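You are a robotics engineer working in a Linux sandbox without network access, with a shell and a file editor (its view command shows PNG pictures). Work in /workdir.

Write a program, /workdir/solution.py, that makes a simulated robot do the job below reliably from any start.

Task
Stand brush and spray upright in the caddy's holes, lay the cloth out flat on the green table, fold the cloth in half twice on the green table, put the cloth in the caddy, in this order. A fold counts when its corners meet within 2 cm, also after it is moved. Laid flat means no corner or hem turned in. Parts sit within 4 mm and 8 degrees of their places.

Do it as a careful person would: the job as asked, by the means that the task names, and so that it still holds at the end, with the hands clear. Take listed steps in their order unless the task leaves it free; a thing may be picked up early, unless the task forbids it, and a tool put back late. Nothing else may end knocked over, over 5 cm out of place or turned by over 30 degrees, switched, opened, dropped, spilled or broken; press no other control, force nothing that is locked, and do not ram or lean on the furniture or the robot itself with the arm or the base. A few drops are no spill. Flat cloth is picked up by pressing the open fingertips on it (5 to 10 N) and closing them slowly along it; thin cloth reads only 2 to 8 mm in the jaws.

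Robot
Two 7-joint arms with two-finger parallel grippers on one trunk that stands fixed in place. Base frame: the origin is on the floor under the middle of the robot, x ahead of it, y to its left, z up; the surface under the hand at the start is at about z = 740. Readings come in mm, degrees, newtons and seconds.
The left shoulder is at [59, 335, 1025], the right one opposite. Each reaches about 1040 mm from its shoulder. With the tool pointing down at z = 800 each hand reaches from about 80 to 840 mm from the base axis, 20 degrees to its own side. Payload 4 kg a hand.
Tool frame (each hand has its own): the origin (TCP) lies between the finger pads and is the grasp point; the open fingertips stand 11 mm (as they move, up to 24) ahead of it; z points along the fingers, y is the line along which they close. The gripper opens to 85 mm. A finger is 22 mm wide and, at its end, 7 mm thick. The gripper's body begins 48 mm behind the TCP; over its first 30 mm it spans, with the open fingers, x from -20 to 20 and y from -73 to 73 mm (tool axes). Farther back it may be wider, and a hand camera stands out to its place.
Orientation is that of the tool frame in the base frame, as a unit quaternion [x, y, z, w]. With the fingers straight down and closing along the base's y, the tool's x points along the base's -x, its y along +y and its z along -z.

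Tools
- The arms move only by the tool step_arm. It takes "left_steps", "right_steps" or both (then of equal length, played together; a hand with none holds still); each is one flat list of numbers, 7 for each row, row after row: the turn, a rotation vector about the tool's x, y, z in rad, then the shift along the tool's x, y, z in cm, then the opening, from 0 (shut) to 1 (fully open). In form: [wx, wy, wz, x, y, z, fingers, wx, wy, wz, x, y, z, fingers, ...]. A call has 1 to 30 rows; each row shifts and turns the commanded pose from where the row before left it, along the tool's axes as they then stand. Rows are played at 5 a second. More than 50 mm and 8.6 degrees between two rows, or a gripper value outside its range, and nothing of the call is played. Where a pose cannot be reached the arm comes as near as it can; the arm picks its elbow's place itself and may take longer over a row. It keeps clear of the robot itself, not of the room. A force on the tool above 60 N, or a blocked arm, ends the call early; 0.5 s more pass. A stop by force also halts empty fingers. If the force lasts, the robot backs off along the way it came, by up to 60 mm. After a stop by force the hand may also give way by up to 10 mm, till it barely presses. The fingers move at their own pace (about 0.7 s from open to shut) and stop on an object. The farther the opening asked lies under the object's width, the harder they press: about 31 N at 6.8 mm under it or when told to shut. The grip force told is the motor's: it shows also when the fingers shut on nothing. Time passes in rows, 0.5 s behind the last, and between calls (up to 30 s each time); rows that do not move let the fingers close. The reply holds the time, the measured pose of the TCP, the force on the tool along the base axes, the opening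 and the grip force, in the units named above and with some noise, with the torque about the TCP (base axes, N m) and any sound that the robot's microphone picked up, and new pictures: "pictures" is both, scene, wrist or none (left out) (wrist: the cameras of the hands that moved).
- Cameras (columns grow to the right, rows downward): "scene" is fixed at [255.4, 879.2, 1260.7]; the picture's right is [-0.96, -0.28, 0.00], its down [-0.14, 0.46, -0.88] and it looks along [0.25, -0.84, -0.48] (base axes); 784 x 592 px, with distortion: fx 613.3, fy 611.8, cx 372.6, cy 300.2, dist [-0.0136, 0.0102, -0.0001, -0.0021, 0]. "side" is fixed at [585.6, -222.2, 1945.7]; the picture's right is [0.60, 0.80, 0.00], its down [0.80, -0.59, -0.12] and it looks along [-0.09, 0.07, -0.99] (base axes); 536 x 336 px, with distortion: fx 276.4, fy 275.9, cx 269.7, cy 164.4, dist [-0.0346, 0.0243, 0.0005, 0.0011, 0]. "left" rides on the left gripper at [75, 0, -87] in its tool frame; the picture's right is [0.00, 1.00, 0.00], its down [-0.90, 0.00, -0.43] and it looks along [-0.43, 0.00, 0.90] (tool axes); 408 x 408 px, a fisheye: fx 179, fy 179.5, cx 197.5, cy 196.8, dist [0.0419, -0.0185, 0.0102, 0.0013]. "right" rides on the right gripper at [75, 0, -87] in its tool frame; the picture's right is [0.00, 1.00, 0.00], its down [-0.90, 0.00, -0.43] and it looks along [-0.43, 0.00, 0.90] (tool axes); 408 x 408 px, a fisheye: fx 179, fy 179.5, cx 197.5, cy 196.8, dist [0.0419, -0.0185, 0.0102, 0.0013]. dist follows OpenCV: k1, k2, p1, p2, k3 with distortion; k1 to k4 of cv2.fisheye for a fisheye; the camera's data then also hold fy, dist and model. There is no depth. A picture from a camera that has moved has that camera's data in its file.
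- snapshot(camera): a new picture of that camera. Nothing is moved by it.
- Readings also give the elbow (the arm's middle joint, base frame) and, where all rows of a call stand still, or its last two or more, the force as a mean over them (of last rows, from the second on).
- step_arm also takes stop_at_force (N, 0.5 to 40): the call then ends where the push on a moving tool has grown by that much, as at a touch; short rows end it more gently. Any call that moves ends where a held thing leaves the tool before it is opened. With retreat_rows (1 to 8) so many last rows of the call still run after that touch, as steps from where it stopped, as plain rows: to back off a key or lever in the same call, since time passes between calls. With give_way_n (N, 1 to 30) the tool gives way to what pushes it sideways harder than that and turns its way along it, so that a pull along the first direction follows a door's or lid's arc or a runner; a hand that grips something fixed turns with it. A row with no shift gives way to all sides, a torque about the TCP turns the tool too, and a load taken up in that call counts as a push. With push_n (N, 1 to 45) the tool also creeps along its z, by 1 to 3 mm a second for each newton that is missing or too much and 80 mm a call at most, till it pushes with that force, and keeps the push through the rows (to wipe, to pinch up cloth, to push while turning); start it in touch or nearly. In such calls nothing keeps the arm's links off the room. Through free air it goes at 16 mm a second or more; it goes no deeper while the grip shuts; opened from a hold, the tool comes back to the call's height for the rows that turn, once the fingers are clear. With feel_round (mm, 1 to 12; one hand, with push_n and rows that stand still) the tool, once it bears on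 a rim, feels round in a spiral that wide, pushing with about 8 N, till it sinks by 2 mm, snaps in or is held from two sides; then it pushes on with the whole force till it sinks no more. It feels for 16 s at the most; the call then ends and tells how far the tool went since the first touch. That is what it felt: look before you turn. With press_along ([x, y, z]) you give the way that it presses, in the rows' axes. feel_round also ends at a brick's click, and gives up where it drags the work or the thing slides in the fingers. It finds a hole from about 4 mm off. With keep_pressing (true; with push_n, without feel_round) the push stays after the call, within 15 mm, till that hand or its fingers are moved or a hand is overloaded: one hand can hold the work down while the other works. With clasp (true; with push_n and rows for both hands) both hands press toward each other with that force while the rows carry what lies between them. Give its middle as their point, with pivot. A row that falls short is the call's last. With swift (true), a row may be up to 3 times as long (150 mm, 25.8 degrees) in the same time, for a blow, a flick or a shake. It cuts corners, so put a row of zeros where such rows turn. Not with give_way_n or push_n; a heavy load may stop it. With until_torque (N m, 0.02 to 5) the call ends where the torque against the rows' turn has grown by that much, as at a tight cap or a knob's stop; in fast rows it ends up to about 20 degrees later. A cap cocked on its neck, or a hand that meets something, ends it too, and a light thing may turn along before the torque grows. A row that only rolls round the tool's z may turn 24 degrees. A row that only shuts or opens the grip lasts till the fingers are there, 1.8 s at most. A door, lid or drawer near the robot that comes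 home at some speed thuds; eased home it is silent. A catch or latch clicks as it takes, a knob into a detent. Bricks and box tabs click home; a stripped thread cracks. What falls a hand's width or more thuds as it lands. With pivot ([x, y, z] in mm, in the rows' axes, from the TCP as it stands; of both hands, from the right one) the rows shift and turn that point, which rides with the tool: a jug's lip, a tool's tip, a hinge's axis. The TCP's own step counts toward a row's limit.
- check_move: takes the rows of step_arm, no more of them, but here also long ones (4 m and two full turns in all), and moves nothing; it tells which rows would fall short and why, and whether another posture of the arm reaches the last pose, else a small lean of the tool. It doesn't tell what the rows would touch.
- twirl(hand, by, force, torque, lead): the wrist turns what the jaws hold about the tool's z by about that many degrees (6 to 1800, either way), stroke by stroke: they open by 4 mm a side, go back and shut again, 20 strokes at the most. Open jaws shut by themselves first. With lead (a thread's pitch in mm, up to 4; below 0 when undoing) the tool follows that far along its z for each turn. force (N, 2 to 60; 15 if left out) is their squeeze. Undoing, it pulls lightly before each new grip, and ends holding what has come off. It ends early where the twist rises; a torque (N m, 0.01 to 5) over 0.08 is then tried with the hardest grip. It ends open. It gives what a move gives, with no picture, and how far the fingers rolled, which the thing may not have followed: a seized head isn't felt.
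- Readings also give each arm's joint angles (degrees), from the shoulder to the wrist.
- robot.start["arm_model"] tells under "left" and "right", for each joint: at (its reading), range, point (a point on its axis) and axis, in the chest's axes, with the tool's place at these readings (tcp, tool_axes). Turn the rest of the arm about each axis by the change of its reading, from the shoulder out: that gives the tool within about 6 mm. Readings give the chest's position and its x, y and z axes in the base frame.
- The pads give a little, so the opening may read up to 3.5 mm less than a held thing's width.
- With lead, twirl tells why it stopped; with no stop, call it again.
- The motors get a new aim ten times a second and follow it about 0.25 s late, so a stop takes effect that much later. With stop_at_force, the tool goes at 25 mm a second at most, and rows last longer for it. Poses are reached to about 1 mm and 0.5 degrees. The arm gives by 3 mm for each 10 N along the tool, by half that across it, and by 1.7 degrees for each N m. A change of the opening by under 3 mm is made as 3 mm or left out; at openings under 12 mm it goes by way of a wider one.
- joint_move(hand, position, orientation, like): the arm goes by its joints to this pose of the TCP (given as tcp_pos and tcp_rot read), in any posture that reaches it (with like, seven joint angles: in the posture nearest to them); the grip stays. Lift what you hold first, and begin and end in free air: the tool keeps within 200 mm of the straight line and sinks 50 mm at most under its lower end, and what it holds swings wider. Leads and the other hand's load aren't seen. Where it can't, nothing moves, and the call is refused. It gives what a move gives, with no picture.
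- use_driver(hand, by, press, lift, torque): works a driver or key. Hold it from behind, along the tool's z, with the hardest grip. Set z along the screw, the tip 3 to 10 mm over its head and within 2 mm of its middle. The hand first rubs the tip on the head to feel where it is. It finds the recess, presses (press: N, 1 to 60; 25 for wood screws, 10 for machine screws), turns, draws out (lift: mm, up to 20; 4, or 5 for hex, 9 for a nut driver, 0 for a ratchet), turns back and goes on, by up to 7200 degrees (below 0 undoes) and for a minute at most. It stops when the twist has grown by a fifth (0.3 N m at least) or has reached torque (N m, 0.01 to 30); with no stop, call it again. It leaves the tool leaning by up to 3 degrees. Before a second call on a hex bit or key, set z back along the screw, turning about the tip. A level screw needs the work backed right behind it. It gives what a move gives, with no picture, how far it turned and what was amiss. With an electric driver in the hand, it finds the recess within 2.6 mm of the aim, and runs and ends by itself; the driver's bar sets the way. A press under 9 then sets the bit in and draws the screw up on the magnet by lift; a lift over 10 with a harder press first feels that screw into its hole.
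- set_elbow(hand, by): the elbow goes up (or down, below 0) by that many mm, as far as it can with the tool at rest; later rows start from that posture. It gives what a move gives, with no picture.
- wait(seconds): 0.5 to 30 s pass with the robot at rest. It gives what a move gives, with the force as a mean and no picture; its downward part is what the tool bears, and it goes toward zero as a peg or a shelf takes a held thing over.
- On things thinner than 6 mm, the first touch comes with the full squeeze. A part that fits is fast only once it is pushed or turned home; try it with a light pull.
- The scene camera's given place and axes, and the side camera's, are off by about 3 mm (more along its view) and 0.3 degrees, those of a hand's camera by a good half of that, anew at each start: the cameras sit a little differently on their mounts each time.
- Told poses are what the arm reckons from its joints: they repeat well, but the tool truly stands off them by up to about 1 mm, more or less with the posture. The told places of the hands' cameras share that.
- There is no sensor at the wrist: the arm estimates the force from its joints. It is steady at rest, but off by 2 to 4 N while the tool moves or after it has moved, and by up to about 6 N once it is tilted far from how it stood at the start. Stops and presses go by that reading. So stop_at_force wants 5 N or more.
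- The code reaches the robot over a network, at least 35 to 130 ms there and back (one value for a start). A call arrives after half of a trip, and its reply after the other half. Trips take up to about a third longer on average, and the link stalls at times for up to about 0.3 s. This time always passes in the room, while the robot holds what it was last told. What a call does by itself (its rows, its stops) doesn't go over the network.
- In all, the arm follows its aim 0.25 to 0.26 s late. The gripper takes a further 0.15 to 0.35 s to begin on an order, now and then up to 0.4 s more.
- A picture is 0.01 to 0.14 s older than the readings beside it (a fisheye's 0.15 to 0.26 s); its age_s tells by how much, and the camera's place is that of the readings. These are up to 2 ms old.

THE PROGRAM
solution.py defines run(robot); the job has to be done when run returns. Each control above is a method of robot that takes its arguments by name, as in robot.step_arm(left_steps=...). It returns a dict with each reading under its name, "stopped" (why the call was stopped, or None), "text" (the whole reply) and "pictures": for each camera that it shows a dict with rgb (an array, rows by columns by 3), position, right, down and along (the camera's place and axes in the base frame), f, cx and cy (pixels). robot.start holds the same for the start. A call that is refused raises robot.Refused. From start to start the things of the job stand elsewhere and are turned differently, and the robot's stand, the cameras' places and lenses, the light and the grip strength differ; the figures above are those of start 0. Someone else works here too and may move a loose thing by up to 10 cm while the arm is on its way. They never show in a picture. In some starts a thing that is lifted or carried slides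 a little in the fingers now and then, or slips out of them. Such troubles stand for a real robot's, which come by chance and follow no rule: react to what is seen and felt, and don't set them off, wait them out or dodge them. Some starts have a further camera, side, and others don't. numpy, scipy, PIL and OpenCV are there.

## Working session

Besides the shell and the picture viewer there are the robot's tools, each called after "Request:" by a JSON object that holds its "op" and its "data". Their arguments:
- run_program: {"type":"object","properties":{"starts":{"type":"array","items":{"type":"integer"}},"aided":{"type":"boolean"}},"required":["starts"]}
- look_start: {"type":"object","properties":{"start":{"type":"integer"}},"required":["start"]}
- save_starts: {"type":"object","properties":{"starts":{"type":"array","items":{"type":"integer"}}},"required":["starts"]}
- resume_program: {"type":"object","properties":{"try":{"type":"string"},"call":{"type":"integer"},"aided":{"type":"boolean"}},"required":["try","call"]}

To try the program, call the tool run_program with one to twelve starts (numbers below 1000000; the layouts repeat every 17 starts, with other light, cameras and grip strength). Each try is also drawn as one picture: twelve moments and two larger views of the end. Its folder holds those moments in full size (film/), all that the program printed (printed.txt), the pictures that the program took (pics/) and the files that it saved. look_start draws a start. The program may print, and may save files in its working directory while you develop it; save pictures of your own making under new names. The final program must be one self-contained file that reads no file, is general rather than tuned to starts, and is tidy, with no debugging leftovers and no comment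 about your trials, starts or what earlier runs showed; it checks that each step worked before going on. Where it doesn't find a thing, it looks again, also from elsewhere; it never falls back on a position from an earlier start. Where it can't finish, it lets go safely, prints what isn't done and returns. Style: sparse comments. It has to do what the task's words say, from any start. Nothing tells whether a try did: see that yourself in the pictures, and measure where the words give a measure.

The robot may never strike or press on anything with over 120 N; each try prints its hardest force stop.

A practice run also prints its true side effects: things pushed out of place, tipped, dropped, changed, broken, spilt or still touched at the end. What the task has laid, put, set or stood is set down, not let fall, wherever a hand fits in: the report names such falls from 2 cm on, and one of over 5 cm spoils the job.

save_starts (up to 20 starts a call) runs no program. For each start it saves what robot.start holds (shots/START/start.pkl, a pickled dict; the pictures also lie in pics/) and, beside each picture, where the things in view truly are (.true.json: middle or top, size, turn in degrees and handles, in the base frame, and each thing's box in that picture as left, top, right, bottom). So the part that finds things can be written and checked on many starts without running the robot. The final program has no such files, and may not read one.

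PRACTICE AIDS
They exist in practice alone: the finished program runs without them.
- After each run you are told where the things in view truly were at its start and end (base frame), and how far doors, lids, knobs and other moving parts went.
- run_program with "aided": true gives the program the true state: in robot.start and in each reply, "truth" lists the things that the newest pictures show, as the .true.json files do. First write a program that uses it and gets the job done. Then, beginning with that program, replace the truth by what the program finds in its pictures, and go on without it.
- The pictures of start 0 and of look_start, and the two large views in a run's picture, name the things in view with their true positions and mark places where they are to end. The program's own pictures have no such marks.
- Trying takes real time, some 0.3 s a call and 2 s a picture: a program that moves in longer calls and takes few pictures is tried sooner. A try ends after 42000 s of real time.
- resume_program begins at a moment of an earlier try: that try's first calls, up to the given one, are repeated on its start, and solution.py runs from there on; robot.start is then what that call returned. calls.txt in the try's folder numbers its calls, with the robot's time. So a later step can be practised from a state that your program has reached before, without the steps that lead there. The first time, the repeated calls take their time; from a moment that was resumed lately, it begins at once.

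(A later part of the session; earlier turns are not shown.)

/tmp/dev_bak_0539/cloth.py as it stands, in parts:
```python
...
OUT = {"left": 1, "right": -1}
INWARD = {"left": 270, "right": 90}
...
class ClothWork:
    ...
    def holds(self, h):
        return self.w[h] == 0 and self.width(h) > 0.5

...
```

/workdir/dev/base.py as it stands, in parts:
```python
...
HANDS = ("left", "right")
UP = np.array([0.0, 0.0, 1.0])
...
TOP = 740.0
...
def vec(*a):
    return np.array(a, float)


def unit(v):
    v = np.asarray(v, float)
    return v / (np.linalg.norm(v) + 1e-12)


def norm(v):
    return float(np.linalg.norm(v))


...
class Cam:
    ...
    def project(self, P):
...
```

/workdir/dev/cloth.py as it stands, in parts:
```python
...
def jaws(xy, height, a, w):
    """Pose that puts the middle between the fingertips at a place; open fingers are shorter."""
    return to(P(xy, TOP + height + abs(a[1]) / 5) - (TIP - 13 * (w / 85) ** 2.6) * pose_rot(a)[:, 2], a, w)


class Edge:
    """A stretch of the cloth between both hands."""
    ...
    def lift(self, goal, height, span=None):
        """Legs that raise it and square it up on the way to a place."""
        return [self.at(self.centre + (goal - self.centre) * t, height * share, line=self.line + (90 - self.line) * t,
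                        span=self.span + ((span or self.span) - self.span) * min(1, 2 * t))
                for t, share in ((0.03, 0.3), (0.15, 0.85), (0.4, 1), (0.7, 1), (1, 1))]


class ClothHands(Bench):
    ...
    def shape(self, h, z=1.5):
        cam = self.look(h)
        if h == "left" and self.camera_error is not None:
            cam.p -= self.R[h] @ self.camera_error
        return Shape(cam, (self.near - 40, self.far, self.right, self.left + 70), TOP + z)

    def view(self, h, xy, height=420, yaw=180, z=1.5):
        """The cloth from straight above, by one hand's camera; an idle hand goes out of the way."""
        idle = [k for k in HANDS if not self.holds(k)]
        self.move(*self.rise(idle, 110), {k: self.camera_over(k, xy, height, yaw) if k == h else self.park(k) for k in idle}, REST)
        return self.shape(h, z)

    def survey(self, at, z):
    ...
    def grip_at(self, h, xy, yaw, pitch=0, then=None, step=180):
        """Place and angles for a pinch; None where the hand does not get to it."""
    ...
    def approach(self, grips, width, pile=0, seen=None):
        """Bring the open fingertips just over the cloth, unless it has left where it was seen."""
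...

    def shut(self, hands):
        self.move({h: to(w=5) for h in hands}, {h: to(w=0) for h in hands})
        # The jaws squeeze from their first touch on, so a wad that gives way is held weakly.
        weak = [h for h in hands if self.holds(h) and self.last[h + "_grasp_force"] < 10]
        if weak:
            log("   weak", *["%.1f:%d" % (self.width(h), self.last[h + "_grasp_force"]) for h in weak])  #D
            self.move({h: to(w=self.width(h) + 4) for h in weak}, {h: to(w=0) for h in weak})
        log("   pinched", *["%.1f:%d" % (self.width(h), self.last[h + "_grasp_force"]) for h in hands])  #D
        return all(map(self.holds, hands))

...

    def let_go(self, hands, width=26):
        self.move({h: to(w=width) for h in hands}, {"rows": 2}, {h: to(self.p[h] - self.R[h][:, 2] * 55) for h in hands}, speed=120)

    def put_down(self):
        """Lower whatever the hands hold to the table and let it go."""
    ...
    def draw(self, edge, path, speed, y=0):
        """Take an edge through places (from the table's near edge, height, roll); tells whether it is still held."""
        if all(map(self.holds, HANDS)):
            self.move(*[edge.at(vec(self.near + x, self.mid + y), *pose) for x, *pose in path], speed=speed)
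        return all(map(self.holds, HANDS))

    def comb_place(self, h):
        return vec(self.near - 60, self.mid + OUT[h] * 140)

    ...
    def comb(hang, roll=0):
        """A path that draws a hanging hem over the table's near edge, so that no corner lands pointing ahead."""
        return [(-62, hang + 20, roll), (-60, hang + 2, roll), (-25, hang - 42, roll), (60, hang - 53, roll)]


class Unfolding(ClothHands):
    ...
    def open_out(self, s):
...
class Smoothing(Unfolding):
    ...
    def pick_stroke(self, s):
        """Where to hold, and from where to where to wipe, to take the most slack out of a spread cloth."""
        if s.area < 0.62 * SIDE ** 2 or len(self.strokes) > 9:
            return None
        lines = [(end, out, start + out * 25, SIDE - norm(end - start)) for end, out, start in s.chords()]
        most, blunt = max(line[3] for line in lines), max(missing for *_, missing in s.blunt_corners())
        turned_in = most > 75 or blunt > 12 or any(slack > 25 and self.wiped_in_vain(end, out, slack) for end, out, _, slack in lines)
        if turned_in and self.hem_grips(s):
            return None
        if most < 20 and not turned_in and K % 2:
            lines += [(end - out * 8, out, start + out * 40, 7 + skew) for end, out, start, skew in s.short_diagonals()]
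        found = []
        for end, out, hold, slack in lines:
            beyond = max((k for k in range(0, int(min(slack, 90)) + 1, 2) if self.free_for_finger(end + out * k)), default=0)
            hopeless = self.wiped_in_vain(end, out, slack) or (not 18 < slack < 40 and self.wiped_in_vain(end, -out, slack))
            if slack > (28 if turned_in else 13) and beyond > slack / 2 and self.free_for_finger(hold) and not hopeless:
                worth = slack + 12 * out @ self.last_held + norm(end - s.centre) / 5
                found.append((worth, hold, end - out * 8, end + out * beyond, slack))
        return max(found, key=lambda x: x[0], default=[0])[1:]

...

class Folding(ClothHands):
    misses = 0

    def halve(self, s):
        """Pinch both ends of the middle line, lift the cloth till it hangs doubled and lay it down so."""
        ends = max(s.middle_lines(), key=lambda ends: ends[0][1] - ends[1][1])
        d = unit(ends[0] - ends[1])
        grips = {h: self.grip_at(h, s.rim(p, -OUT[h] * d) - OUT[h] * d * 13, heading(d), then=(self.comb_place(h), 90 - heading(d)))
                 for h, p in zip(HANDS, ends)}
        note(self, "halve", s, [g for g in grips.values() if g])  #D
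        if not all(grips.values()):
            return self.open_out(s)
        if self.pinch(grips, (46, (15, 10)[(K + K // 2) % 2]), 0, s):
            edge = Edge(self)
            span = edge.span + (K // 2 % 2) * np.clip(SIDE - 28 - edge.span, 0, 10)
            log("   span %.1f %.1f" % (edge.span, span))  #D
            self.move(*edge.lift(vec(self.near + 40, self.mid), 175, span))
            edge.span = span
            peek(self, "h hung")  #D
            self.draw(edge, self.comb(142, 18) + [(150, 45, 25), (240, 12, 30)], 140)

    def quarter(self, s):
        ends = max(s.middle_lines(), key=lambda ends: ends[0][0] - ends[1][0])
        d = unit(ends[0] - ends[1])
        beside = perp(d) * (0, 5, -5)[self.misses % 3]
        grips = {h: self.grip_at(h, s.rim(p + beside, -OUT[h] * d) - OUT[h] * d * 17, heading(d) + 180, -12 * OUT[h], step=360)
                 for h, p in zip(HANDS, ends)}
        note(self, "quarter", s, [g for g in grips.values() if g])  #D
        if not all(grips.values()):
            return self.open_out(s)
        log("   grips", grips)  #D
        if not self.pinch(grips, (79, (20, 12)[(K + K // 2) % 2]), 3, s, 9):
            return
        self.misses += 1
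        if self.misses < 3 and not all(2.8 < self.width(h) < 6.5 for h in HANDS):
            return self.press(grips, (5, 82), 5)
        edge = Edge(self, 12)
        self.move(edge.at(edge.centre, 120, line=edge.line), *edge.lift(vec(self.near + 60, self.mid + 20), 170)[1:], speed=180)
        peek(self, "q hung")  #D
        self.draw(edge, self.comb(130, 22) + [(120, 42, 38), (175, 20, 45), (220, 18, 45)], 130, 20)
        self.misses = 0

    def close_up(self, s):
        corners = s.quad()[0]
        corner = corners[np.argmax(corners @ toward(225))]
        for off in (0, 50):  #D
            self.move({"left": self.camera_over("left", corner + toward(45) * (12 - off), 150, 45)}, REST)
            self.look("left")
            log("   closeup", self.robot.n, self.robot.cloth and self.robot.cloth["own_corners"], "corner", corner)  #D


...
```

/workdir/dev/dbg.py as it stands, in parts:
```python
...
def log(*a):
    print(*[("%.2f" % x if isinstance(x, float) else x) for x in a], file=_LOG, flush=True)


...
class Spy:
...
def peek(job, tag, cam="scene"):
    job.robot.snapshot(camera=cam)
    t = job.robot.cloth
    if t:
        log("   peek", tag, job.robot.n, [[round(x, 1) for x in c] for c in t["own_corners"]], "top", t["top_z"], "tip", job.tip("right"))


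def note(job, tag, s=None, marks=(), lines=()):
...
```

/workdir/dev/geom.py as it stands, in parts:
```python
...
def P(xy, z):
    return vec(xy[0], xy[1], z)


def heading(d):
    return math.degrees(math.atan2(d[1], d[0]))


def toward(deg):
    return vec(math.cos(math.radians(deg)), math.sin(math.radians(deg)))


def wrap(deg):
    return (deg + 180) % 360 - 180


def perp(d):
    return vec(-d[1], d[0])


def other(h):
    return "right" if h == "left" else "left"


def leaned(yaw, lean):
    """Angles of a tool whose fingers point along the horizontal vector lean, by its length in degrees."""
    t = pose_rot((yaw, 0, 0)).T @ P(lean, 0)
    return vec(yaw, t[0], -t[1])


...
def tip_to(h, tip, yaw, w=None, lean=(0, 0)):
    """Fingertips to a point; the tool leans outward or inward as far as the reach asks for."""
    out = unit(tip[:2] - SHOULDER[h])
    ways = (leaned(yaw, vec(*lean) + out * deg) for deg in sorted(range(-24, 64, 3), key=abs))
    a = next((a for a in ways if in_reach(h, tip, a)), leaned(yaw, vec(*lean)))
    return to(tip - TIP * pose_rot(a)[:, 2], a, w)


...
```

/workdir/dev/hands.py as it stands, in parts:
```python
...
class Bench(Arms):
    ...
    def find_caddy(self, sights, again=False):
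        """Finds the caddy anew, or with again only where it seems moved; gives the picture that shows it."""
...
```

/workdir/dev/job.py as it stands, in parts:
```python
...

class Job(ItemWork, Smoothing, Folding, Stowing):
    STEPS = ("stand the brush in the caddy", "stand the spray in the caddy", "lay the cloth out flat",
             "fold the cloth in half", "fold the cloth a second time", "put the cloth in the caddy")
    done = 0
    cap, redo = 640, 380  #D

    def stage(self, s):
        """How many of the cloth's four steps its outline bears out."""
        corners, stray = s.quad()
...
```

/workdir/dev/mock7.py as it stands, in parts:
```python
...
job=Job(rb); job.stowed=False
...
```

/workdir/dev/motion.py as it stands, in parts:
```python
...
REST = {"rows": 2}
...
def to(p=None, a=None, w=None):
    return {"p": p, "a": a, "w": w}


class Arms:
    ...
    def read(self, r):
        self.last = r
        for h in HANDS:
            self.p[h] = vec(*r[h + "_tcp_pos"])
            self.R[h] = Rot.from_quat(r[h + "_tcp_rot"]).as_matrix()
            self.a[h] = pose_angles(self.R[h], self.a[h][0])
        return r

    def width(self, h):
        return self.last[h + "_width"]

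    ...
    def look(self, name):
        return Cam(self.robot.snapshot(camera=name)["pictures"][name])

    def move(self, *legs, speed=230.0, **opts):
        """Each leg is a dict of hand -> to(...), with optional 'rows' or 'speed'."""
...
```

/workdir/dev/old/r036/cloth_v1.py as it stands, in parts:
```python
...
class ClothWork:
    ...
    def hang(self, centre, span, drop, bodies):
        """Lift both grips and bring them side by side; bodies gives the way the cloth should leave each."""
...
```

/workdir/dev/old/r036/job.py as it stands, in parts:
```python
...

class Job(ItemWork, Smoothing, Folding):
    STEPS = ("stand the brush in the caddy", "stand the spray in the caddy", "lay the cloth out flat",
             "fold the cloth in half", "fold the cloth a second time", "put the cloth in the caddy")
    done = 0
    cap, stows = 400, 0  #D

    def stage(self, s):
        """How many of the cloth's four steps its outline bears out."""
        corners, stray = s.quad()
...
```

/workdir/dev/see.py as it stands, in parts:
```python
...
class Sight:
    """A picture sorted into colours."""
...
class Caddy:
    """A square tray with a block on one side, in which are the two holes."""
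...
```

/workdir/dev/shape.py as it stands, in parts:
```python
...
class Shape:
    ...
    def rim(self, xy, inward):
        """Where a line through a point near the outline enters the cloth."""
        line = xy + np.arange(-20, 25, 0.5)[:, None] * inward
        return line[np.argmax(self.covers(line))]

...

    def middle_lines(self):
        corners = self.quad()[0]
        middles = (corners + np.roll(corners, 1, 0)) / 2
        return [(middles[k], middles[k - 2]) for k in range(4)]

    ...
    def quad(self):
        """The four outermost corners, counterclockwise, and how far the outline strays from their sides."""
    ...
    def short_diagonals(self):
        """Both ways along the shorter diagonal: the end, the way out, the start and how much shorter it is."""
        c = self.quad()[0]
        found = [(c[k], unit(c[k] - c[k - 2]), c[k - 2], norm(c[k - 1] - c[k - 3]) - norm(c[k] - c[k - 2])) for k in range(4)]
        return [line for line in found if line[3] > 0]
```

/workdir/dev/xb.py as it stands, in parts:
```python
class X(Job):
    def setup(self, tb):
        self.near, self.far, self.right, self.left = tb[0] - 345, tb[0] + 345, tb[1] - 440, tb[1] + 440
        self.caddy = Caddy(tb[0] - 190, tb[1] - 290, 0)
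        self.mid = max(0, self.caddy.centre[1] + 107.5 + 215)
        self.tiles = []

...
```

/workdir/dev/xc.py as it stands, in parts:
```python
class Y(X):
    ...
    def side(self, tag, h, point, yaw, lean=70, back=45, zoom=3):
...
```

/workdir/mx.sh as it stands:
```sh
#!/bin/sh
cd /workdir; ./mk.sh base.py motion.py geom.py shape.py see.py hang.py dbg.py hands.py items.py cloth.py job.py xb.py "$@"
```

```bash
cd /workdir; mkdir -p dev/old/r037 && cp dev/*.py dev/old/r037/
python3 - <<'E'
import re
s=open('dev/cloth.py').read()
a=s.index('    def shut(self, hands):'); b=s.index('    def let_go(self')
s=s[:a]+'''    def shut(self, hands, lift=0):
        self.move({h: to(self.p[h] + UP * lift) for h in hands}, {h: to(w=5) for h in hands}, {h: to(w=0) for h in hands})
        # The jaws squeeze from their first touch on, so a wad that gives way is held weakly.
        weak = [h for h in hands if self.holds(h) and self.last[h + "_grasp_force"] < 10]
        if weak:
            log("   weak", *["%.1f:%d" % (self.width(h), self.last[h + "_grasp_force"]) for h in weak])  #D
            self.move({h: to(w=self.width(h) + 4) for h in weak}, {h: to(w=0) for h in weak})
        log("   pinched", *["%.1f:%d" % (self.width(h), self.last[h + "_grasp_force"]) for h in hands])  #D
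        return all(map(self.holds, hands))

    def pinch(self, grips, pile=0, seen=None):
        """Press the open fingertips on the cloth and close them along it."""
        if not self.approach(grips, 40, pile, seen):
            return False
        self.move(*[{h: to(w=w) for h in grips} for w in (40, 40, *np.linspace(40, 10 + 0.75 * pile, 6))], push_n=7)
        return self.shut(grips, 3.5)

'''+s[b:]
a=s.index('class Folding(ClothHands):')
s=s[:a]+'''class Folding(ClothHands):
    """The left hand takes several layers at once by their faces, where they stand out over the table's left edge."""
    EDGE_X, DEPTH = 430, 26

    def halve(self, s):
        """Pinch both ends of the middle line, lift the cloth till it hangs doubled and lay it down so."""
        ends = max(s.middle_lines(), key=lambda ends: ends[0][1] - ends[1][1])
        d = unit(ends[0] - ends[1])
        grips = {h: self.grip_at(h, s.rim(p, -OUT[h] * d) - OUT[h] * d * 13, heading(d), then=(self.comb_place(h), 90 - heading(d)))
                 for h, p in zip(HANDS, ends)}
        note(self, "halve", s, [g for g in grips.values() if g])  #D
        if not all(grips.values()):
            return self.open_out(s)
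        if self.pinch(grips, 0, s):
            edge = Edge(self)
            self.move(*edge.lift(vec(self.near + 40, self.mid), 175))
            self.draw(edge, self.comb(142, 18) + [(150, 45, 25), (240, 12, 30)], 140)

    def slide_out(self, s, rim, out, pile, yaw, h="left"):
        """Press on the cloth and slide it till a place on its rim, which faces out, stands out over the edge."""
        stand = self.DEPTH + 8
        if not self.approach({h: (rim - out * (stand + 20), vec(yaw + wrap(heading(out) - 90), 0, 0))}, 50, pile, s):
            return False
        self.move({h: to(self.p[h] - UP * 4), "speed": 20})
        self.move({h: to(), "rows": 2}, {h: to(P((self.EDGE_X, self.left - 20), self.p[h][2]), (yaw, 0, 0))}, push_n=6, speed=110)
        self.move({h: to(self.p[h] + UP * 50)})
        return True

    def take_faces(self, tip, out, pile, h="left"):
        a = leaned(heading(out) + 90, -out * 62)

        def at(back, height, w):
            return {h: jaws(tip + out * back, height + pile / 2 - 3, a, w)}
        aside = to(P((300, self.caddy.centre[1] - 230), TOP + 330), (INWARD[other(h)], 0, 0), 85)
        self.move({**at(52, 70, 50), other(h): aside}, at(44, 14, 50), {**at(0, 1, 50), "speed": 100}, at(0, 2, 24), at(0, 3, 12))
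        if self.shut([h]) and self.width(h) > pile * 0.5:
            return True
        self.move(at(0, 2, 36), {"rows": 2}, at(52, 14, 36), at(52, 110, 36))
        return False

    def quarter(self, s, h="left"):
        near, far = s.side(90)[::-1]
        if not self.slide_out(s, (near + far) / 2, perp(unit(far - near)), 3, 90):
            return
        s = self.view(h, vec(self.EDGE_X, self.left - 120), 330, z=3)
        note(self, "overhang", s)  #D
        (far, near), (to_near, to_far) = s.side(90), s.side(270)
        along, to_along = unit(far - near), unit(to_far - to_near)
        tip = near + along * 70 - perp(along) * self.DEPTH
        if not self.take_faces(tip, perp(along), 3):
            return
        peek(self, "taken")  #D
        goal = to_near + to_along * 70 + perp(to_along) * self.DEPTH

        def at(share, height, lean):
            yaw = heading(along + (to_along - along) * share)
            return {h: tip_to(h, P(tip + (goal - tip) * share, TOP + height), yaw + 180, lean=toward(yaw - 90) * lean)}
        self.move(at(0.03, 35, 55), at(0.2, 88, 38), at(0.5, 112, 5), at(0.8, 92, -25), at(0.97, 50, -40), REST, speed=130)
        peek(self, "over", h)  #D
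        self.move(at(1, 18, -48), speed=80)
        peek(self, "down", h)  #D
        self.let_go([h], 16)
        peek(self, "free", h)  #D

    def stow(self, s, h="left"):
        """Take the packet by its open hem, and lay it into the tray from the right wall on."""
        def over(xy, height, lean, yaw=0):
            return {h: tip_to(h, P(xy, TOP + height), yaw + 180, lean=toward(yaw - 90) * lean)}
        edge = vec(self.EDGE_X, self.left)
        note(self, "stow", s)  #D
        fold, corner = s.side(180)
        along = unit(fold - corner)
        if not self.slide_out(s, corner + along * 60, perp(along), 6, 90):
            return edge
        s = self.view(h, edge - (0, 50), 250, z=4)
        note(self, "overhang", s)  #D
        fold, corner = s.side(90)
        along = unit(fold - corner)
        if not self.take_faces(corner + along * 52 - perp(along) * self.DEPTH, perp(along), 6):
            return edge
        peek(self, "taken")  #D
        self.move(over(edge - (0, 12), 60, 45), over(edge - (0, 70), 150, 25), over(edge - (0, 120), 190, 20), speed=150)
        self.move(over(self.caddy.at(0, 200), 190, 30))
        peek(self, "hung")  #D
        self.find_caddy([Sight(self.look(other(h)))], again=True)
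        path = ((-128, 185, 40), (-126, 160, 40), (-88, 149, 38), (-40, 128, 36), (5, 90, 36), (40, 48, 38), (58, 22, 40))
        if self.holds(h):
            self.move(*[over(self.caddy.at(-26, left), *pose, self.caddy.yaw) for left, *pose in path], speed=140)
        peek(self, "in", "right")  #D
        return self.caddy.centre
'''
s=s.replace("near, far = s.side(90)[::-1]","far, near = s.side(90)")
s=s.replace("        if most < 20 and not turned_in and K % 2:\n            lines += [(end - out * 8, out, start + out * 40, 7 + skew) for end, out, start, skew in s.short_diagonals()]\n","")
open('dev/cloth.py','w').write(s)
s=open('dev/shape.py').read()
s=s.replace('''    def middle_lines(self):''','''    def side(self, facing):
        """The two corners, counterclockwise, of the side that faces a way."""
        corners = self.quad()[0]
        k = np.argmax([perp(unit(corners[k - 1] - corners[k])) @ toward(facing) for k in range(4)])
        return corners[k - 1], corners[k]

    def middle_lines(self):''')
open('dev/shape.py','w').write(s)
s=open('dev/job.py').read()
s=s.replace("class Job(ItemWork, Smoothing, Folding, Stowing):","class Job(ItemWork, Smoothing, Folding):")
open('dev/job.py','w').write(s)
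E
cat > dev/x13.py <<'E'


def run(robot):
    robot = Spy(robot)
    j = Y(robot)
    j.setup((535, -40))
    j.left = 398
    j.camera_error = None
    s = j.survey(vec(370, 0), 3)
    j.stage(s)
    j.quarter(s)
    j.put_down()
    s = j.survey(vec(430, j.left - 200), 6)
    j.stage(s)
    note(j, "packet", s)
    at = j.stow(s)
    j.put_down()
    s = j.survey(at, 10)
    j.stage(s)
    note(j, "end", s)
E
grep -a "^table" runs/031_start76/log.txt; sed -n 1,60p dev/mock7.py; ./mx.sh xc.py x13.py
```

```text
table (188, 880, -486, 402) caddy [ 346.  -330.8] 0.00 {1: np.float64(11.5), -1: np.float64(16.5)} true [535.0, -40.0, 740.0] [370.0, -330.0, 757.0]
import sys,os
os.makedirs('/tmp/mk_start0',exist_ok=True); os.chdir('/tmp/mk_start0')
if os.path.exists('log.txt'): os.remove('log.txt')
exec(open('/workdir/solution.py').read())
sys.path.insert(0,'/workdir/dev'); import mock, json, glob
k=int(sys.argv[1]); variant=sys.argv[2]; K=int(sys.argv[3]) if len(sys.argv)>3 else 0
TT={t['name']:t for f in glob.glob(f'/workdir/shots/{k}/pics/*.true.json') for t in json.load(open(f))['things']}
tb=TT['green table']['top']
BLUE=(55,120,200)
def sq(c,a,b,turn=0):
    d=toward(turn); return [P(vec(*c)+d*i*a/2+perp(d)*j*b/2,741.5) for i,j in ((1,1),(-1,1),(-1,-1),(1,-1))]
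class Script:
    n=0; st=0; k=0
    def held(s,m,h): return 4.0
    def polys(s,m,cam):
        hi=[h for h in HANDS if m.w[h]==0 and m.p[h][2]>1200]
        if hi:
            t=m.p[hi[0]]+24*m.R[hi[0]][:,2]; return [([t,t+vec(60,0,-250),t+vec(0,0,-400),t+vec(-60,0,-250)],BLUE)]
        if any(m.w[h]==0 for h in HANDS) and s.st==0:
            x=max(345,job.near+60); return [([vec(x,job.mid+200,741),vec(x+210,job.mid+10,741),vec(x,job.mid-180,741)],BLUE)]
        mid=job.mid; N=job.near
        c=vec(N+210,mid) if variant!='n' else vec(max(325,N+85)+150,mid)
        turn={'a':8,'r':-12,'s':0,'n':5}[variant]
        if s.st==0: return [(sq((430,200 if variant!='r' else -60),150,120,20),BLUE)]
        if s.st==1 and s.k<4: return [(sq(c,280,315,turn) if variant!='s' else sq(c,315,280,turn),BLUE)]
        return [([None,sq((N+250 if variant!='n' else 520,mid),314,314,2),sq((N+170,mid),155,315),sq((N+150,mid+20),156,156),sq(job.caddy.centre,155,155)][s.st],BLUE)]
sc=Script(); rb=Spy(mock.Mock(k,Cam,sc)); rb.cloth=None; rb.learn=lambda r:None
def jm(hand,position,orientation,like):
    log('JOINT MOVE',hand,np.round(rb._r.arm[hand].q)); a=rb._r.arm[hand]; a.q=np.array(like,float); rb._r.R[hand]=Rot.from_quat(orientation).as_matrix(); a.go(rb._r.p[hand],rb._r.R[hand]); return rb._r.reply()
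rb._r.joint_move=jm
job=Job(rb); job.stowed=False
job.near,job.far,job.right,job.left=tb[0]-345,tb[0]+345,tb[1]-440,tb[1]+440
job.caddy=Caddy(tb[0]-190,tb[1]-290,0); job.mid=max(0,job.caddy.centre[1]+107.5+215)
job.find_caddy=lambda s,again=False:True
job.move({"left": job.camera_over("left", vec(500, 200), 470, 270),"right": job.camera_over("right", vec(530, -320), 470, 90)})
def after(name,f):
    g=getattr(job,name)
    def w(*a):
        r=g(*a); f(); return r
    setattr(job,name,w)
def setst(n):
    def f(): sc.st=n; sc.k+=(n==1)
    return f
after('open_out',setst(1)); after('smooth',setst(1)); after('halve',setst(2)); after('quarter',setst(3)); after('stow',setst(4))
job.cap=1e9; job.redo=0; job.last_held=vec(1,0)
job.do_cloth()
print('table',tb,'t',rb.t)
for l in open('log.txt'):
    if 'MOCK' in l: print('   ',l.split('|')[0][:14],l[l.index('MOCK'):].strip())
    elif l.startswith('==') or 'JOINT' in l or 'moved' in l: print(l.split()[2] if l.startswith('==') else l.strip(),end=' ')
print()
ok
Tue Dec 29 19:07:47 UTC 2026
```

```bash
cd /workdir; sed -i 's/self.move({h: to(self.p\[h\] - UP \* 4), "speed": 20})/self.move({h: to(self.p[h] - UP * 5.5), "speed": 20})/' dev/cloth.py; sed -i 's/j.left = 398/j.near, j.far, j.right, j.left = 188, 880, -486, 402/' dev/x13.py; ./mx.sh xc.py x13.py; sed -n 100,110p runs/031_start76/calls.txt | cut -c1-150
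```

```text
ok
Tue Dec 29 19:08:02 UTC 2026
100 215.3 s step_arm
101 217.3 s step_arm
102 220.2 s step_arm
103 224.8 s step_arm
104 227.2 s step_arm
105 231.1 s step_arm
106 231.2 s snapshot
107 231.5 s snapshot
108 236.4 s step_arm
109 236.6 s snapshot
110 237.8 s step_arm
```

Request:
{"op": "resume_program", "data": {"try": "031_start76", "call": 107, "aided": true}}

```text
start 76: the program crashed; ended at 280 s after 28 calls; force stops 0; side effects: sc cloth on the floor; picture: runs/038_start76/film.png
truly, at the start (base frame, mm): dusting brush middle [641.0, -310.0, 797.0], turned 104.0 degrees; screen spray middle [573.0, -242.0, 796.0], turned 64.0 degrees; cloth middle [437.0, 295.0, 757.0], its own corners [[518.0, 209.0, 742.0], [454.0, 243.0, 741.0], [328.0, 385.0, 741.0], [485.0, 253.0, 759.0]], 22% lying open; green table top [535.0, -40.0, 740.0], turned -90.0 degrees; caddy top [345.0, -330.0, 744.0], turned -90.0 degrees; spam tile middle [500.0, -798.0, 811.0], turned -90.0 degrees; fake review tile middle [425.0, -829.0, 789.0], turned -90.0 degrees; complaint tile middle [500.0, -860.0, 811.0], turned -90.0 degrees; spam tile middle [425.0, -891.0, 789.0], turned -90.0 degrees; fake review tile middle [500.0, -922.0, 811.0], turned -90.0 degrees; complaint tile middle [425.0, -953.0, 789.0], turned -90.0 degrees; spam tile middle [500.0, -984.0, 811.0], turned -90.0 degrees; caddy middle [370.0, -330.0, 757.0], turned -90.0 degrees; leaflet middle [714.0, -885.0, 873.0], turned -90.0 degrees
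truly, at the end (base frame, mm): dusting brush middle [478.0, -291.0, 801.0], turned 103.0 degrees; screen spray middle [477.0, -370.0, 800.0], turned 78.0 degrees; cloth middle [488.0, 422.0, 14.0], its own corners [[323.0, 425.0, 1.0], [561.0, 381.0, 12.0], [617.0, 394.0, 1.0], [347.0, 424.0, 33.0]], 27% lying open; green table top [535.0, -40.0, 740.0], turned -90.0 degrees; caddy top [345.0, -330.0, 744.0], turned -90.0 degrees; caddy middle [370.0, -330.0, 757.0], turned -90.0 degrees
Traceback (most recent call last):
  File "solution.py", line 1808, in run
    at = j.stow(s)
  File "solution.py", line 1493, in stow
    fold, corner = s.side(90)
                   ~~~~~~^^^^
  File "solution.py", line 389, in side
    corners = self.quad()[0]
              ~~~~~~~~~^^
  File "solution.py", line 407, in quad
    for out in self.diagonals():
               ~~~~~~~~~~~~~~^^
  File "solution.py", line 400, in diagonals
    box = cv2.boxPoints(cv2.minAreaRect(self.c.astype(np.float32))).astype(float)
                                        ^^^^^^
AttributeError: 'Shape' object has no attribute 'c'
```

```bash
cd /workdir; cut -c1-250 runs/038_start76/log.txt; ls runs/038_start76 runs/038_start76/pics
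```

```text
  #1 t=232.7  | l [295.1, -1.0, 1072.7] F[-0.9, -0.6, -0.4] w85.1 g0.1 j[75, 13, 26, 87, -6, 81, -48] | r [399.9, -330.1, 1039.9] F[-0.1, 0.3, 1.0] w26.4 g0.0 j[-20, 6, -22, 101, 2, 73, 117]
   stage? area 0.496 stray 5.2 skew 3.6 whole True [154.5 157.1 315.  319.9] gaps [  7.   8. 309. 313. 317. 321.] open 0.50
  #4 t=237.1  | l [364.2, 105.7, 870.9] F[-0.2, -1.6, 0.3] w50.4 g0.0 j[44, 23, 10, 115, -6, 42, 61] | r [399.9, -330.1, 1039.9] F[-0.4, 0.4, 1.0] w26.4 g0.0 j[-20, 6, -22, 101, 2, 73, 117]
  #6 t=238.5  | l [363.3, 105.7, 786.2] F[0.4, -0.3, 0.2] w50.4 g0.0 j[42, 34, 7, 119, -8, 28, 63]
  #7 t=239.3  | l [362.9, 104.9, 767.3] F[2.2, -1.0, -1.4] w50.4 g0.0 j[41, 36, 6, 120, -9, 25, 63]
  #8 t=240.3  | l [363.1, 104.6, 762.6] F[-0.3, 0.7, 2.1] w50.4 g0.1 j[41, 37, 6, 120, -9, 24, 64]
  #9 t=244.0 {'push_n': 6} | l [430.0, 381.0, 762.4] F[-0.1, -1.6, 8.0] w50.9 g0.5 j[-10, 37, -2, 120, 3, 23, 95]
  #10 t=245.0  | l [428.8, 382.7, 809.8] F[0.2, 0.3, -1.1] w50.4 g0.1 j[-11, 30, -3, 119, 3, 31, 95]
  #11 t=248.6  | l [355.4, 281.8, 983.2] F[0.9, -1.4, 0.9] w84.8 g0.1 j[14, 3, 6, 116, -1, 61, -8] | r [400.4, -329.7, 1039.8] F[-0.4, 1.0, -0.1] w26.4 g0.0 j[-20, 7, -22, 101, 2, 73, 117]
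== 01 overhang call=12 t=248.6 real=1365 true [[350, 428, 723], [359, 123, 743], [358, 115, 741], [355, 424, 722]] top 751.0 open 0.49
     area 0.508 whole True [[360.3 116.1] a95 r[157, 301] b1.2 w0.85] [[514.6 117.9] a87 r[297, 153] b2.0 w0.97] [[507.2 410.3] a90 r[157, 297] b4.6 w0.67] [[351.2 415.3] a87 r[305, 153] b3.6 w0.82]
  #13 t=253.2  | l [398.1, 394.9, 877.1] F[0.5, 0.2, -1.0] w64.0 g0.1 j[-28, 36, 15, 108, -39, 73, 67] | r [336.0, -478.3, 1060.4] F[0.1, 0.1, -0.9] w64.0 g0.1 j[-30, 1, -2, 103, 0, 76, 14]
  #14 t=257.7  | l [421.0, 423.4, 749.8] F[-2.0, 22.2, -1.7] w15.7 g7.2 j[-39, 67, 9, 90, -44, 83, 78] | r [300.0, -559.3, 1071.7] F[0.7, 1.5, -0.9] w83.2 g0.0 j[-37, 3, 8, 99, 0, 78, -45]
  #15 t=259.7  | l [421.2, 425.1, 754.3] F[0.5, 25.9, -3.9] w8.0 g20.3 j[-40, 66, 8, 90, -44, 83, 78]
  #16 t=262.4  | l [423.5, 445.8, 860.0] F[0.6, -1.3, -1.8] w36.5 g0.0 j[-41, 58, 9, 86, -40, 97, 71]
  #17 t=265.7  | l [353.9, 201.8, 1072.8] F[-0.1, 0.1, 0.2] w84.8 g0.1 j[33, 1, 10, 100, 0, 78, -23] | r [401.3, -330.6, 1039.6] F[0.1, 1.2, -0.9] w83.2 g0.1 j[-12, 6, -13, 101, 2, 73, -62]
   stage? area 0.432 stray 3.4 skew 8.2 whole True [153.2 154.7 272.2 281.6] gaps [  6.   8. 289. 294. 297. 302.] open 0.47
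== 02 packet call=19 t=265.7 real=1439 true [[351, 426, 710], [358, 134, 743], [358, 126, 741], [354, 421, 710]] top 751.0 open 0.47
     area 0.477 whole True [[360.4 127. ] a95 r[153, 285] b2.2 w0.86] [[513.6 131. ] a89 r[277, 153] b2.7 w0.95] [[507.  403.2] a94 r[153, 277] b2.5 w0.88] [[352.4 408.5] a92 r[285, 153] b2.2 w0.94]
== 03 stow call=19 t=265.7 real=1439 true [[351, 426, 710], [358, 134, 743], [358, 126, 741], [354, 421, 710]] top 751.0 open 0.47
     area 0.477 whole True [[360.4 127. ] a95 r[153, 285] b2.2 w0.86] [[513.6 131. ] a89 r[277, 153] b2.7 w0.95] [[507.  403.2] a94 r[153, 277] b2.5 w0.88] [[352.4 408.5] a92 r[285, 153] b2.2 w0.94]
  #20 t=268.6  | l [411.9, 190.1, 870.5] F[0.4, -1.0, -1.4] w49.6 g0.1 j[29, 23, 9, 114, -5, 43, -18] | r [399.9, -329.7, 1039.6] F[0.4, 0.9, -0.8] w83.2 g0.1 j[-12, 6, -13, 102, 1, 72, -61]
  #22 t=269.9  | l [412.9, 188.0, 787.8] F[-0.6, -0.6, 0.1] w49.6 g0.1 j[27, 34, 7, 118, -8, 29, -16]
  #23 t=270.7  | l [412.0, 188.1, 771.5] F[0.7, -0.5, 0.6] w49.6 g0.1 j[26, 36, 6, 120, -9, 25, -15]
  #24 t=271.8  | l [412.4, 188.8, 765.5] F[0.2, 0.2, 0.3] w49.6 g0.0 j[25, 37, 6, 120, -9, 24, -14]
  #25 t=275.5 {'push_n': 6} | l [430.2, 381.3, 762.8] F[-1.0, -0.4, 6.6] w50.4 g0.5 j[-23, 39, -21, 120, 31, 26, 68]
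  #26 t=276.5  | l [429.6, 381.5, 810.1] F[-0.8, -0.6, 0.7] w49.6 g0.0 j[-27, 33, -27, 118, 26, 34, 72]
  #27 t=280.1  | l [355.9, 351.9, 903.1] F[0.1, -0.7, -1.2] w85.1 g0.1 j[-15, 11, -12, 125, 4, 44, 0] | r [399.8, -330.1, 1039.5] F[-0.1, 1.0, -1.1] w83.2 g0.1 j[-12, 6, -13, 102, 1, 72, -61]
== 04 overhang call=28 t=280.1 real=1501 true [[323, 425, 1], [561, 381, 12], [617, 394, 1], [347, 424, 33]] top 42.0 open 0.27
runs/038_start76:
01_overhang.png
02_packet.png
03_stow.png
04_overhang.png
calls.txt
film
film.png
log.txt
pics
printed.txt
solution.py

runs/038_start76/pics:
135_right.json
135_right.png
138_left.json
138_left.png
139_right.json
139_right.png
141_left.json
141_left.png
149_left.json
149_left.png
156_left.json
156_left.png
157_right.json
157_right.png
159_left.json
159_left.png
167_left.json
167_left.png
```

View /workdir/runs/038_start76/film.png

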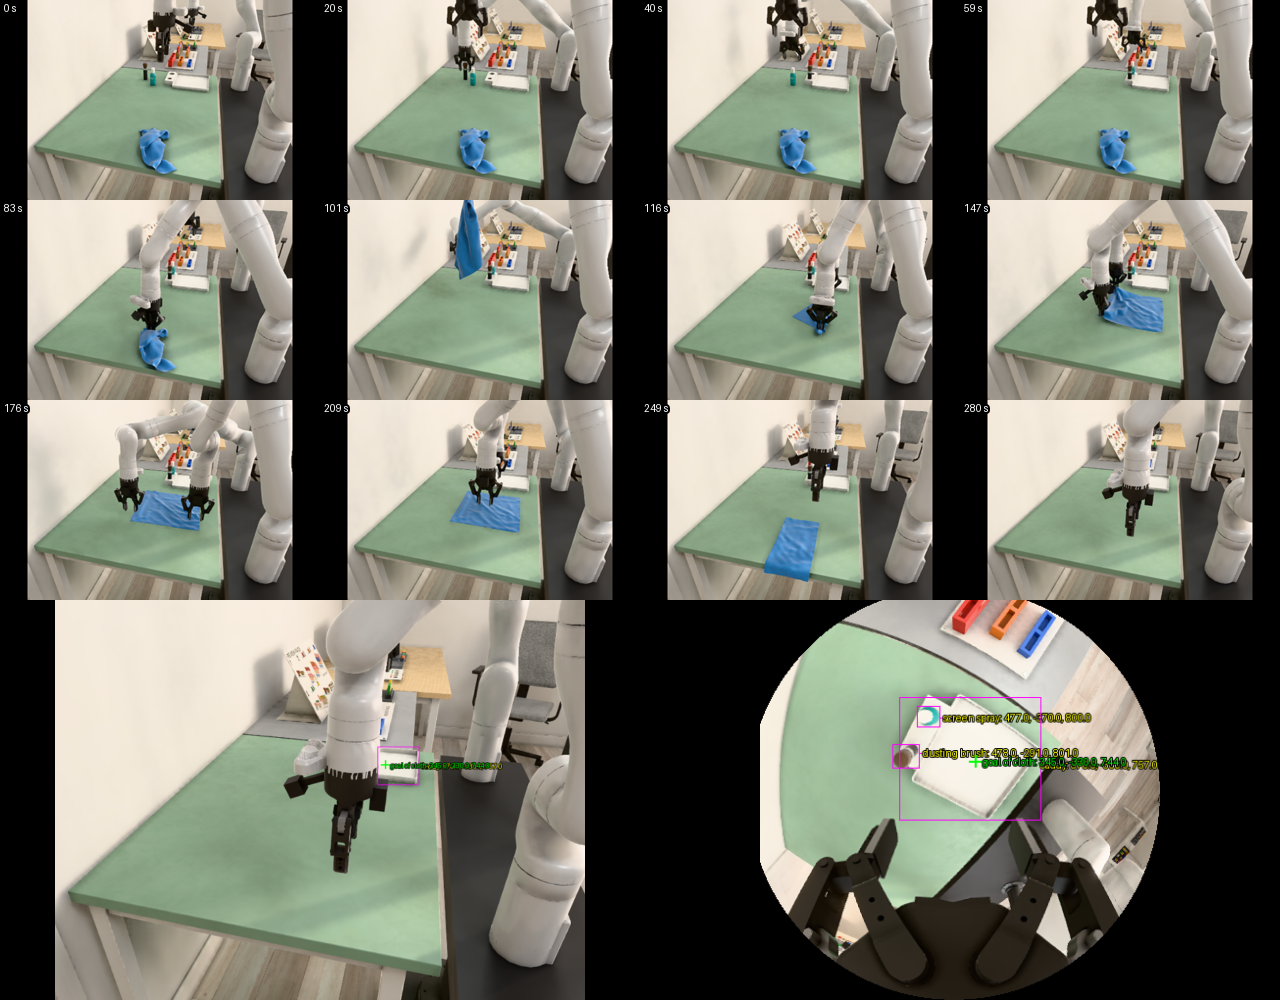

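```bash
cd /workdir; python3 - <<'E'
s=open('dev/cloth.py').read()
a=s.index('    def take_faces(self'); b=s.index('        def at(share, height, lean):')
s=s[:a]+'''    def take_faces(self, x, pile, h="left"):
        a = leaned(180, toward(270) * 64)

        def at(back, height, w):
            return {h: jaws(vec(x, self.left + 8 + back), height + pile / 2 - 3, a, w)}
        aside = to(P((300, self.caddy.centre[1] - 230), TOP + 330), (INWARD[other(h)], 0, 0), 85)
        self.move({**at(52, 70, 64), other(h): aside}, at(44, 2, 64), {**at(0, 1, 64), "speed": 100})
        peek(self, "open", h)  #D
        self.move(at(0, 1, 50), at(0, 1, 36), at(0, 2, 24), at(0, 3, 12))
        if self.shut([h]) and self.width(h) > pile * 0.5:
            return True
        self.move(at(0, 2, 36), {"rows": 2}, at(52, 14, 36), at(52, 110, 36))
        return False

    def quarter(self, s, h="left"):
        far, near = s.side(90)
        length = norm(far + near - sum(s.side(270))) / 2
        if not self.slide_out(s, (near + far) / 2, perp(unit(far - near)), 3, 90):
            return
        s = self.view(h, vec(self.EDGE_X, self.left - 120), 330, z=3)
        note(self, "overhang", s)  #D
        (far, near), (to_near, to_far) = s.side(90), s.side(270)
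        along, to_along = vec(1, 0), unit(to_far - to_near)
        tip = vec(near[0] + 70, self.left + 8)
        if not self.take_faces(tip[0], 3):
            return
        peek(self, "taken")  #D
        goal = to_near + to_along * 70
        log("   depth", length - norm(tip - goal))  #D
        goal += perp(to_along) * (length - norm(tip - goal))

'''+s[b:]
s=s.replace('''        fold, corner = s.side(90)
        along = unit(fold - corner)
        if not self.take_faces(corner + along * 52 - perp(along) * self.DEPTH, perp(along), 6):''','''        if not self.take_faces(s.side(90)[1][0] + 52, 6):''')
open('dev/cloth.py','w').write(s)
s=open('dev/x13.py').read()
s=s.replace('''    j.stage(s)
    note(j, "packet", s)
''','''    note(j, "packet", s)
    if j.stage(s) != 3:
        return
''')
open('dev/x13.py','w').write(s)
E
./mx.sh xc.py x13.py
```

```text
ok
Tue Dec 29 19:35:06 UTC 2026
```

Request:
{"op": "resume_program", "data": {"try": "031_start76", "call": 107, "aided": true}}

```text
start 76: the program ran to its end; ended at 270 s after 21 calls; force stops 0; side effects: none; picture: runs/039_start76/film.png
truly, at the start (base frame, mm): dusting brush middle [641.0, -310.0, 797.0], turned 104.0 degrees; screen spray middle [573.0, -242.0, 796.0], turned 64.0 degrees; cloth middle [437.0, 295.0, 757.0], its own corners [[518.0, 209.0, 742.0], [454.0, 243.0, 741.0], [328.0, 385.0, 741.0], [485.0, 253.0, 759.0]], 22% lying open; green table top [535.0, -40.0, 740.0], turned -90.0 degrees; caddy top [345.0, -330.0, 744.0], turned -90.0 degrees; spam tile middle [500.0, -798.0, 811.0], turned -90.0 degrees; fake review tile middle [425.0, -829.0, 789.0], turned -90.0 degrees; complaint tile middle [500.0, -860.0, 811.0], turned -90.0 degrees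; spam tile middle [425.0, -891.0, 789.0], turned -90.0 degrees; fake review tile middle [500.0, -922.0, 811.0], turned -90.0 degrees; complaint tile middle [425.0, -953.0, 789.0], turned -90.0 degrees; spam tile middle [500.0, -984.0, 811.0], turned -90.0 degrees; caddy middle [370.0, -330.0, 757.0], turned -90.0 degrees; leaflet middle [714.0, -885.0, 873.0], turned -90.0 degrees
truly, at the end (base frame, mm): dusting brush middle [478.0, -291.0, 801.0], turned 103.0 degrees; screen spray middle [477.0, -370.0, 800.0], turned 78.0 degrees; cloth middle [427.0, 279.0, 741.0], its own corners [[353.0, 428.0, 718.0], [359.0, 127.0, 743.0], [358.0, 118.0, 741.0], [351.0, 421.0, 719.0]], 48% lying open; green table top [535.0, -40.0, 740.0], turned -90.0 degrees; caddy top [345.0, -330.0, 744.0], turned -90.0 degrees; caddy middle [370.0, -330.0, 757.0], turned -90.0 degrees
```

```bash
cd /workdir; cut -c1-250 runs/039_start76/log.txt | tail -22; ls runs/039_start76/pics runs/039_start76/film; cat crop.py
```

```text
  #1 t=232.7  | l [294.9, -0.9, 1072.7] F[-0.9, -0.6, -0.4] w85.1 g0.0 j[75, 13, 26, 87, -6, 81, -48] | r [399.9, -330.3, 1040.1] F[0.2, 0.4, 0.5] w26.4 g0.0 j[-20, 6, -22, 101, 2, 73, 117]
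   stage? area 0.496 stray 5.0 skew 3.3 whole True [154.5 156.7 315.4 319.2] gaps [  7.   8. 309. 313. 317. 321.] open 0.50
  #4 t=236.9  | l [364.2, 106.0, 870.9] F[-1.1, 0.0, 0.5] w50.4 g0.1 j[45, 23, 11, 115, -6, 43, 60] | r [399.9, -330.3, 1040.1] F[1.1, 0.4, 0.8] w26.4 g0.0 j[-20, 6, -22, 101, 2, 73, 117]
  #6 t=238.2  | l [363.5, 104.6, 785.2] F[0.5, -1.1, -0.6] w50.4 g0.1 j[42, 34, 7, 119, -9, 27, 64]
  #7 t=239.0  | l [362.1, 105.0, 768.2] F[1.7, -0.2, -0.8] w50.4 g0.1 j[41, 36, 6, 120, -9, 24, 64]
  #8 t=240.1  | l [363.4, 104.5, 763.1] F[0.4, -0.8, 0.7] w50.4 g0.8 j[41, 37, 6, 120, -10, 24, 64]
  #9 t=243.7 {'push_n': 6} | l [429.9, 381.4, 762.2] F[-0.8, -0.6, 6.0] w50.9 g1.2 j[-9, 37, -2, 120, 3, 23, 96]
  #10 t=244.7  | l [429.8, 382.0, 810.0] F[-0.4, -1.4, -0.8] w50.4 g0.0 j[-10, 30, -2, 119, 3, 31, 95]
  #11 t=248.3  | l [354.8, 282.9, 983.4] F[0.2, -1.0, 0.2] w85.1 g0.1 j[16, 3, 7, 116, -1, 61, -8] | r [399.9, -330.3, 1040.0] F[0.2, 0.7, -0.5] w26.4 g0.1 j[-20, 7, -22, 101, 2, 73, 118]
== 01 overhang call=12 t=248.3 real=98 true [[350, 427, 721], [358, 123, 743], [357, 115, 741], [355, 422, 720]] top 751.0 open 0.49
     area 0.508 whole True [[359.2 116.1] a95 r[157, 301] b1.7 w0.86] [[513.8 117.8] a87 r[297, 153] b1.9 w0.96] [[507.2 410.8] a89 r[157, 297] b5.0 w0.60] [[350.9 413.8] a88 r[301, 157] b3.5 w0.86]
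  #13 t=252.8  | l [395.5, 400.6, 881.7] F[0.9, -0.4, 1.2] w73.3 g0.1 j[-27, 35, 17, 109, -39, 73, 67] | r [339.1, -469.3, 1059.0] F[0.3, 0.2, -0.6] w62.1 g0.1 j[-30, 1, -3, 103, 0, 76, 19]
  #14 t=256.6  | l [421.8, 426.6, 747.4] F[0.1, 0.4, -2.5] w64.3 g0.0 j[-40, 70, 9, 87, -45, 86, 79] | r [300.1, -559.4, 1071.3] F[0.6, 1.9, -1.5] w83.2 g0.1 j[-37, 3, 8, 99, 0, 78, -45]
   peek open 15 [[350.0, 427.0, 721.0], [358.0, 123.0, 743.0], [357.0, 115.0, 741.0], [355.0, 422.0, 720.0]] top 751.00 tip [ 300.2 -559.5 1047.3]
  #16 t=258.1  | l [420.7, 430.7, 751.2] F[0.7, 0.0, -1.9] w12.5 g0.6 j[-41, 70, 9, 86, -45, 87, 79]
  #17 t=263.9  | l [421.0, 431.2, 755.4] F[-0.1, 0.4, -2.4] w2.4 g4.5 j[-41, 69, 9, 87, -45, 88, 78]
  #18 t=266.2  | l [421.0, 481.6, 858.8] F[0.4, 1.9, -1.6] w36.5 g0.1 j[-44, 60, 11, 82, -41, 100, 72]
  #19 t=269.6  | l [355.8, 201.8, 1072.2] F[0.1, -0.1, -1.3] w85.1 g0.0 j[32, 2, 9, 100, 0, 78, -23] | r [400.1, -330.2, 1039.7] F[0.9, 0.9, 0.6] w83.2 g0.1 j[-12, 6, -13, 102, 2, 73, -62]
== 02 packet call=21 t=269.6 real=225 true [[353, 428, 718], [359, 127, 743], [358, 118, 741], [351, 421, 719]] top 751.0 open 0.48
     area 0.486 whole True [[360.8 119.8] a94 r[153, 289] b2.0 w0.89] [[513.2 125.5] a91 r[285, 153] b2.1 w0.97] [[502.3 407.5] a92 r[149, 289] b2.7 w0.91] [[352.2 409.3] a92 r[293, 149] b2.9 w0.89]
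   stage? area 0.441 stray 3.9 skew 5.6 whole True [150.1 152.5 282.2 289.6] gaps [  7.   9. 295. 302. 304. 311.] open 0.48
runs/039_start76/film:
00_231s.png
01_231s.png
02_244s.png
03_244s.png
04_244s.png
05_244s.png
06_257s.png
07_257s.png
08_257s.png
09_257s.png
10_270s.png
11_270s.png

runs/039_start76/pics:
136_right.json
136_right.png
138_left.json
138_left.png
139_right.json
139_right.png
141_left.json
141_left.png
149_left.json
149_left.png
153_left.json
153_left.png
158_left.json
158_left.png
159_right.json
159_right.png
import sys, cv2, numpy as np
# usage: crop.py out cols size files...   crops plan views around the cloth
out, cols, S = sys.argv[1], int(sys.argv[2]), int(sys.argv[3])
ims=[]
for f in sys.argv[4:]:
    im=cv2.imread(f); g=im[...,::-1].astype(np.float32); s=g.sum(-1)+30
    b=(np.minimum((g[...,2]-g[...,1])/s,(g[...,2]-g[...,0])/s-0.04)>0.05).astype(np.uint8)
    n,l,st,c=cv2.connectedComponentsWithStats(b)
    if n>1:
        k=1+np.argmax(st[1:,4]); x,y=st[k,0]+st[k,2]//2, st[k,1]+st[k,3]//2
    else: x,y=im.shape[1]//2,im.shape[0]//2
    im=cv2.copyMakeBorder(im,250,250,250,250,0)[y+15:y+485,x+15:x+485]
    im=cv2.resize(im,(S,S),interpolation=cv2.INTER_AREA)
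    cv2.putText(im,f.split('start')[-1][:-4],(3,12),0,0.42,(0,0,255),1); ims.append(im)
while len(ims)%cols: ims.append(np.zeros_like(ims[0]))
cv2.imwrite(out,np.vstack([np.hstack(ims[i:i+cols]) for i in range(0,len(ims),cols)]))
print(len(ims))
```

```bash
cd /workdir; cat > dev/xz.py <<'E'


class Z(Job):
    tiles = ()

    def setup(self, edges, caddy):
        self.near, self.far, self.right, self.left = edges
        self.caddy = Caddy(*caddy, 0)
        self.mid = max(0, self.caddy.centre[1] + 107.5 + 215)

    def tc(self):
        return np.array(self.robot.cloth["own_corners"], float)

    def peep(self, tag, h, point, zoom=3):
        cam = self.look(h)
        u, v = cam.project(point)
        im = cv2.resize(cv2.getRectSubPix(cam.rgb, (int(420 / zoom), int(336 / zoom)), (float(u), float(v))), (420, 336), interpolation=cv2.INTER_CUBIC)
        cv2.putText(im, tag, (2, 12), 0, 0.45, (255, 0, 0), 1)
        self.tiles += (np.clip(im, 0, 255).astype(np.uint8),)
        t = list(self.tiles) + [np.zeros_like(self.tiles[0])] * (-len(self.tiles) % 3)
        cv2.imwrite("tiles.png", np.vstack([np.hstack(t[k:k + 3]) for k in range(0, len(t), 3)])[..., ::-1])


def peek(job, tag, cam="scene"):
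    job.peep(tag, cam, job.tip("left") + (0, 0, -20 * (cam == "scene")), {"scene": 2, "left": 1.4, "right": 1.4}[cam])
    c = job.tc()
    log("   peek", tag, "gap %.0f" % max(norm(a - b) for a in c for b in c), c.astype(int).tolist(), "top", job.robot.cloth["top_z"], "tip", job.tip("left"))
E
cat > dev/x13.py <<'E'


def run(robot):
    robot = Spy(robot)
    j = Z(robot)
    j.setup((188, 880, -486, 402), (345, -330))
    s = j.survey(vec(370, 0), 3)
    j.stage(s)
    j.quarter(s)
    j.put_down()
    s = j.survey(vec(430, j.left - 200), 6)
    note(j, "packet", s)
    if j.stage(s) != 3:
        return
    at = j.stow(s)
    j.put_down()
    s = j.survey(at, 10)
    j.stage(s)
    note(j, "end", s)
E
cat > mx.sh <<'E'
#!/bin/sh
cd /workdir; ./mk.sh base.py motion.py geom.py shape.py see.py hang.py dbg.py hands.py items.py cloth.py job.py xz.py "$@"
E
./mx.sh x13.py
```

```text
ok
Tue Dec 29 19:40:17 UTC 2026
```

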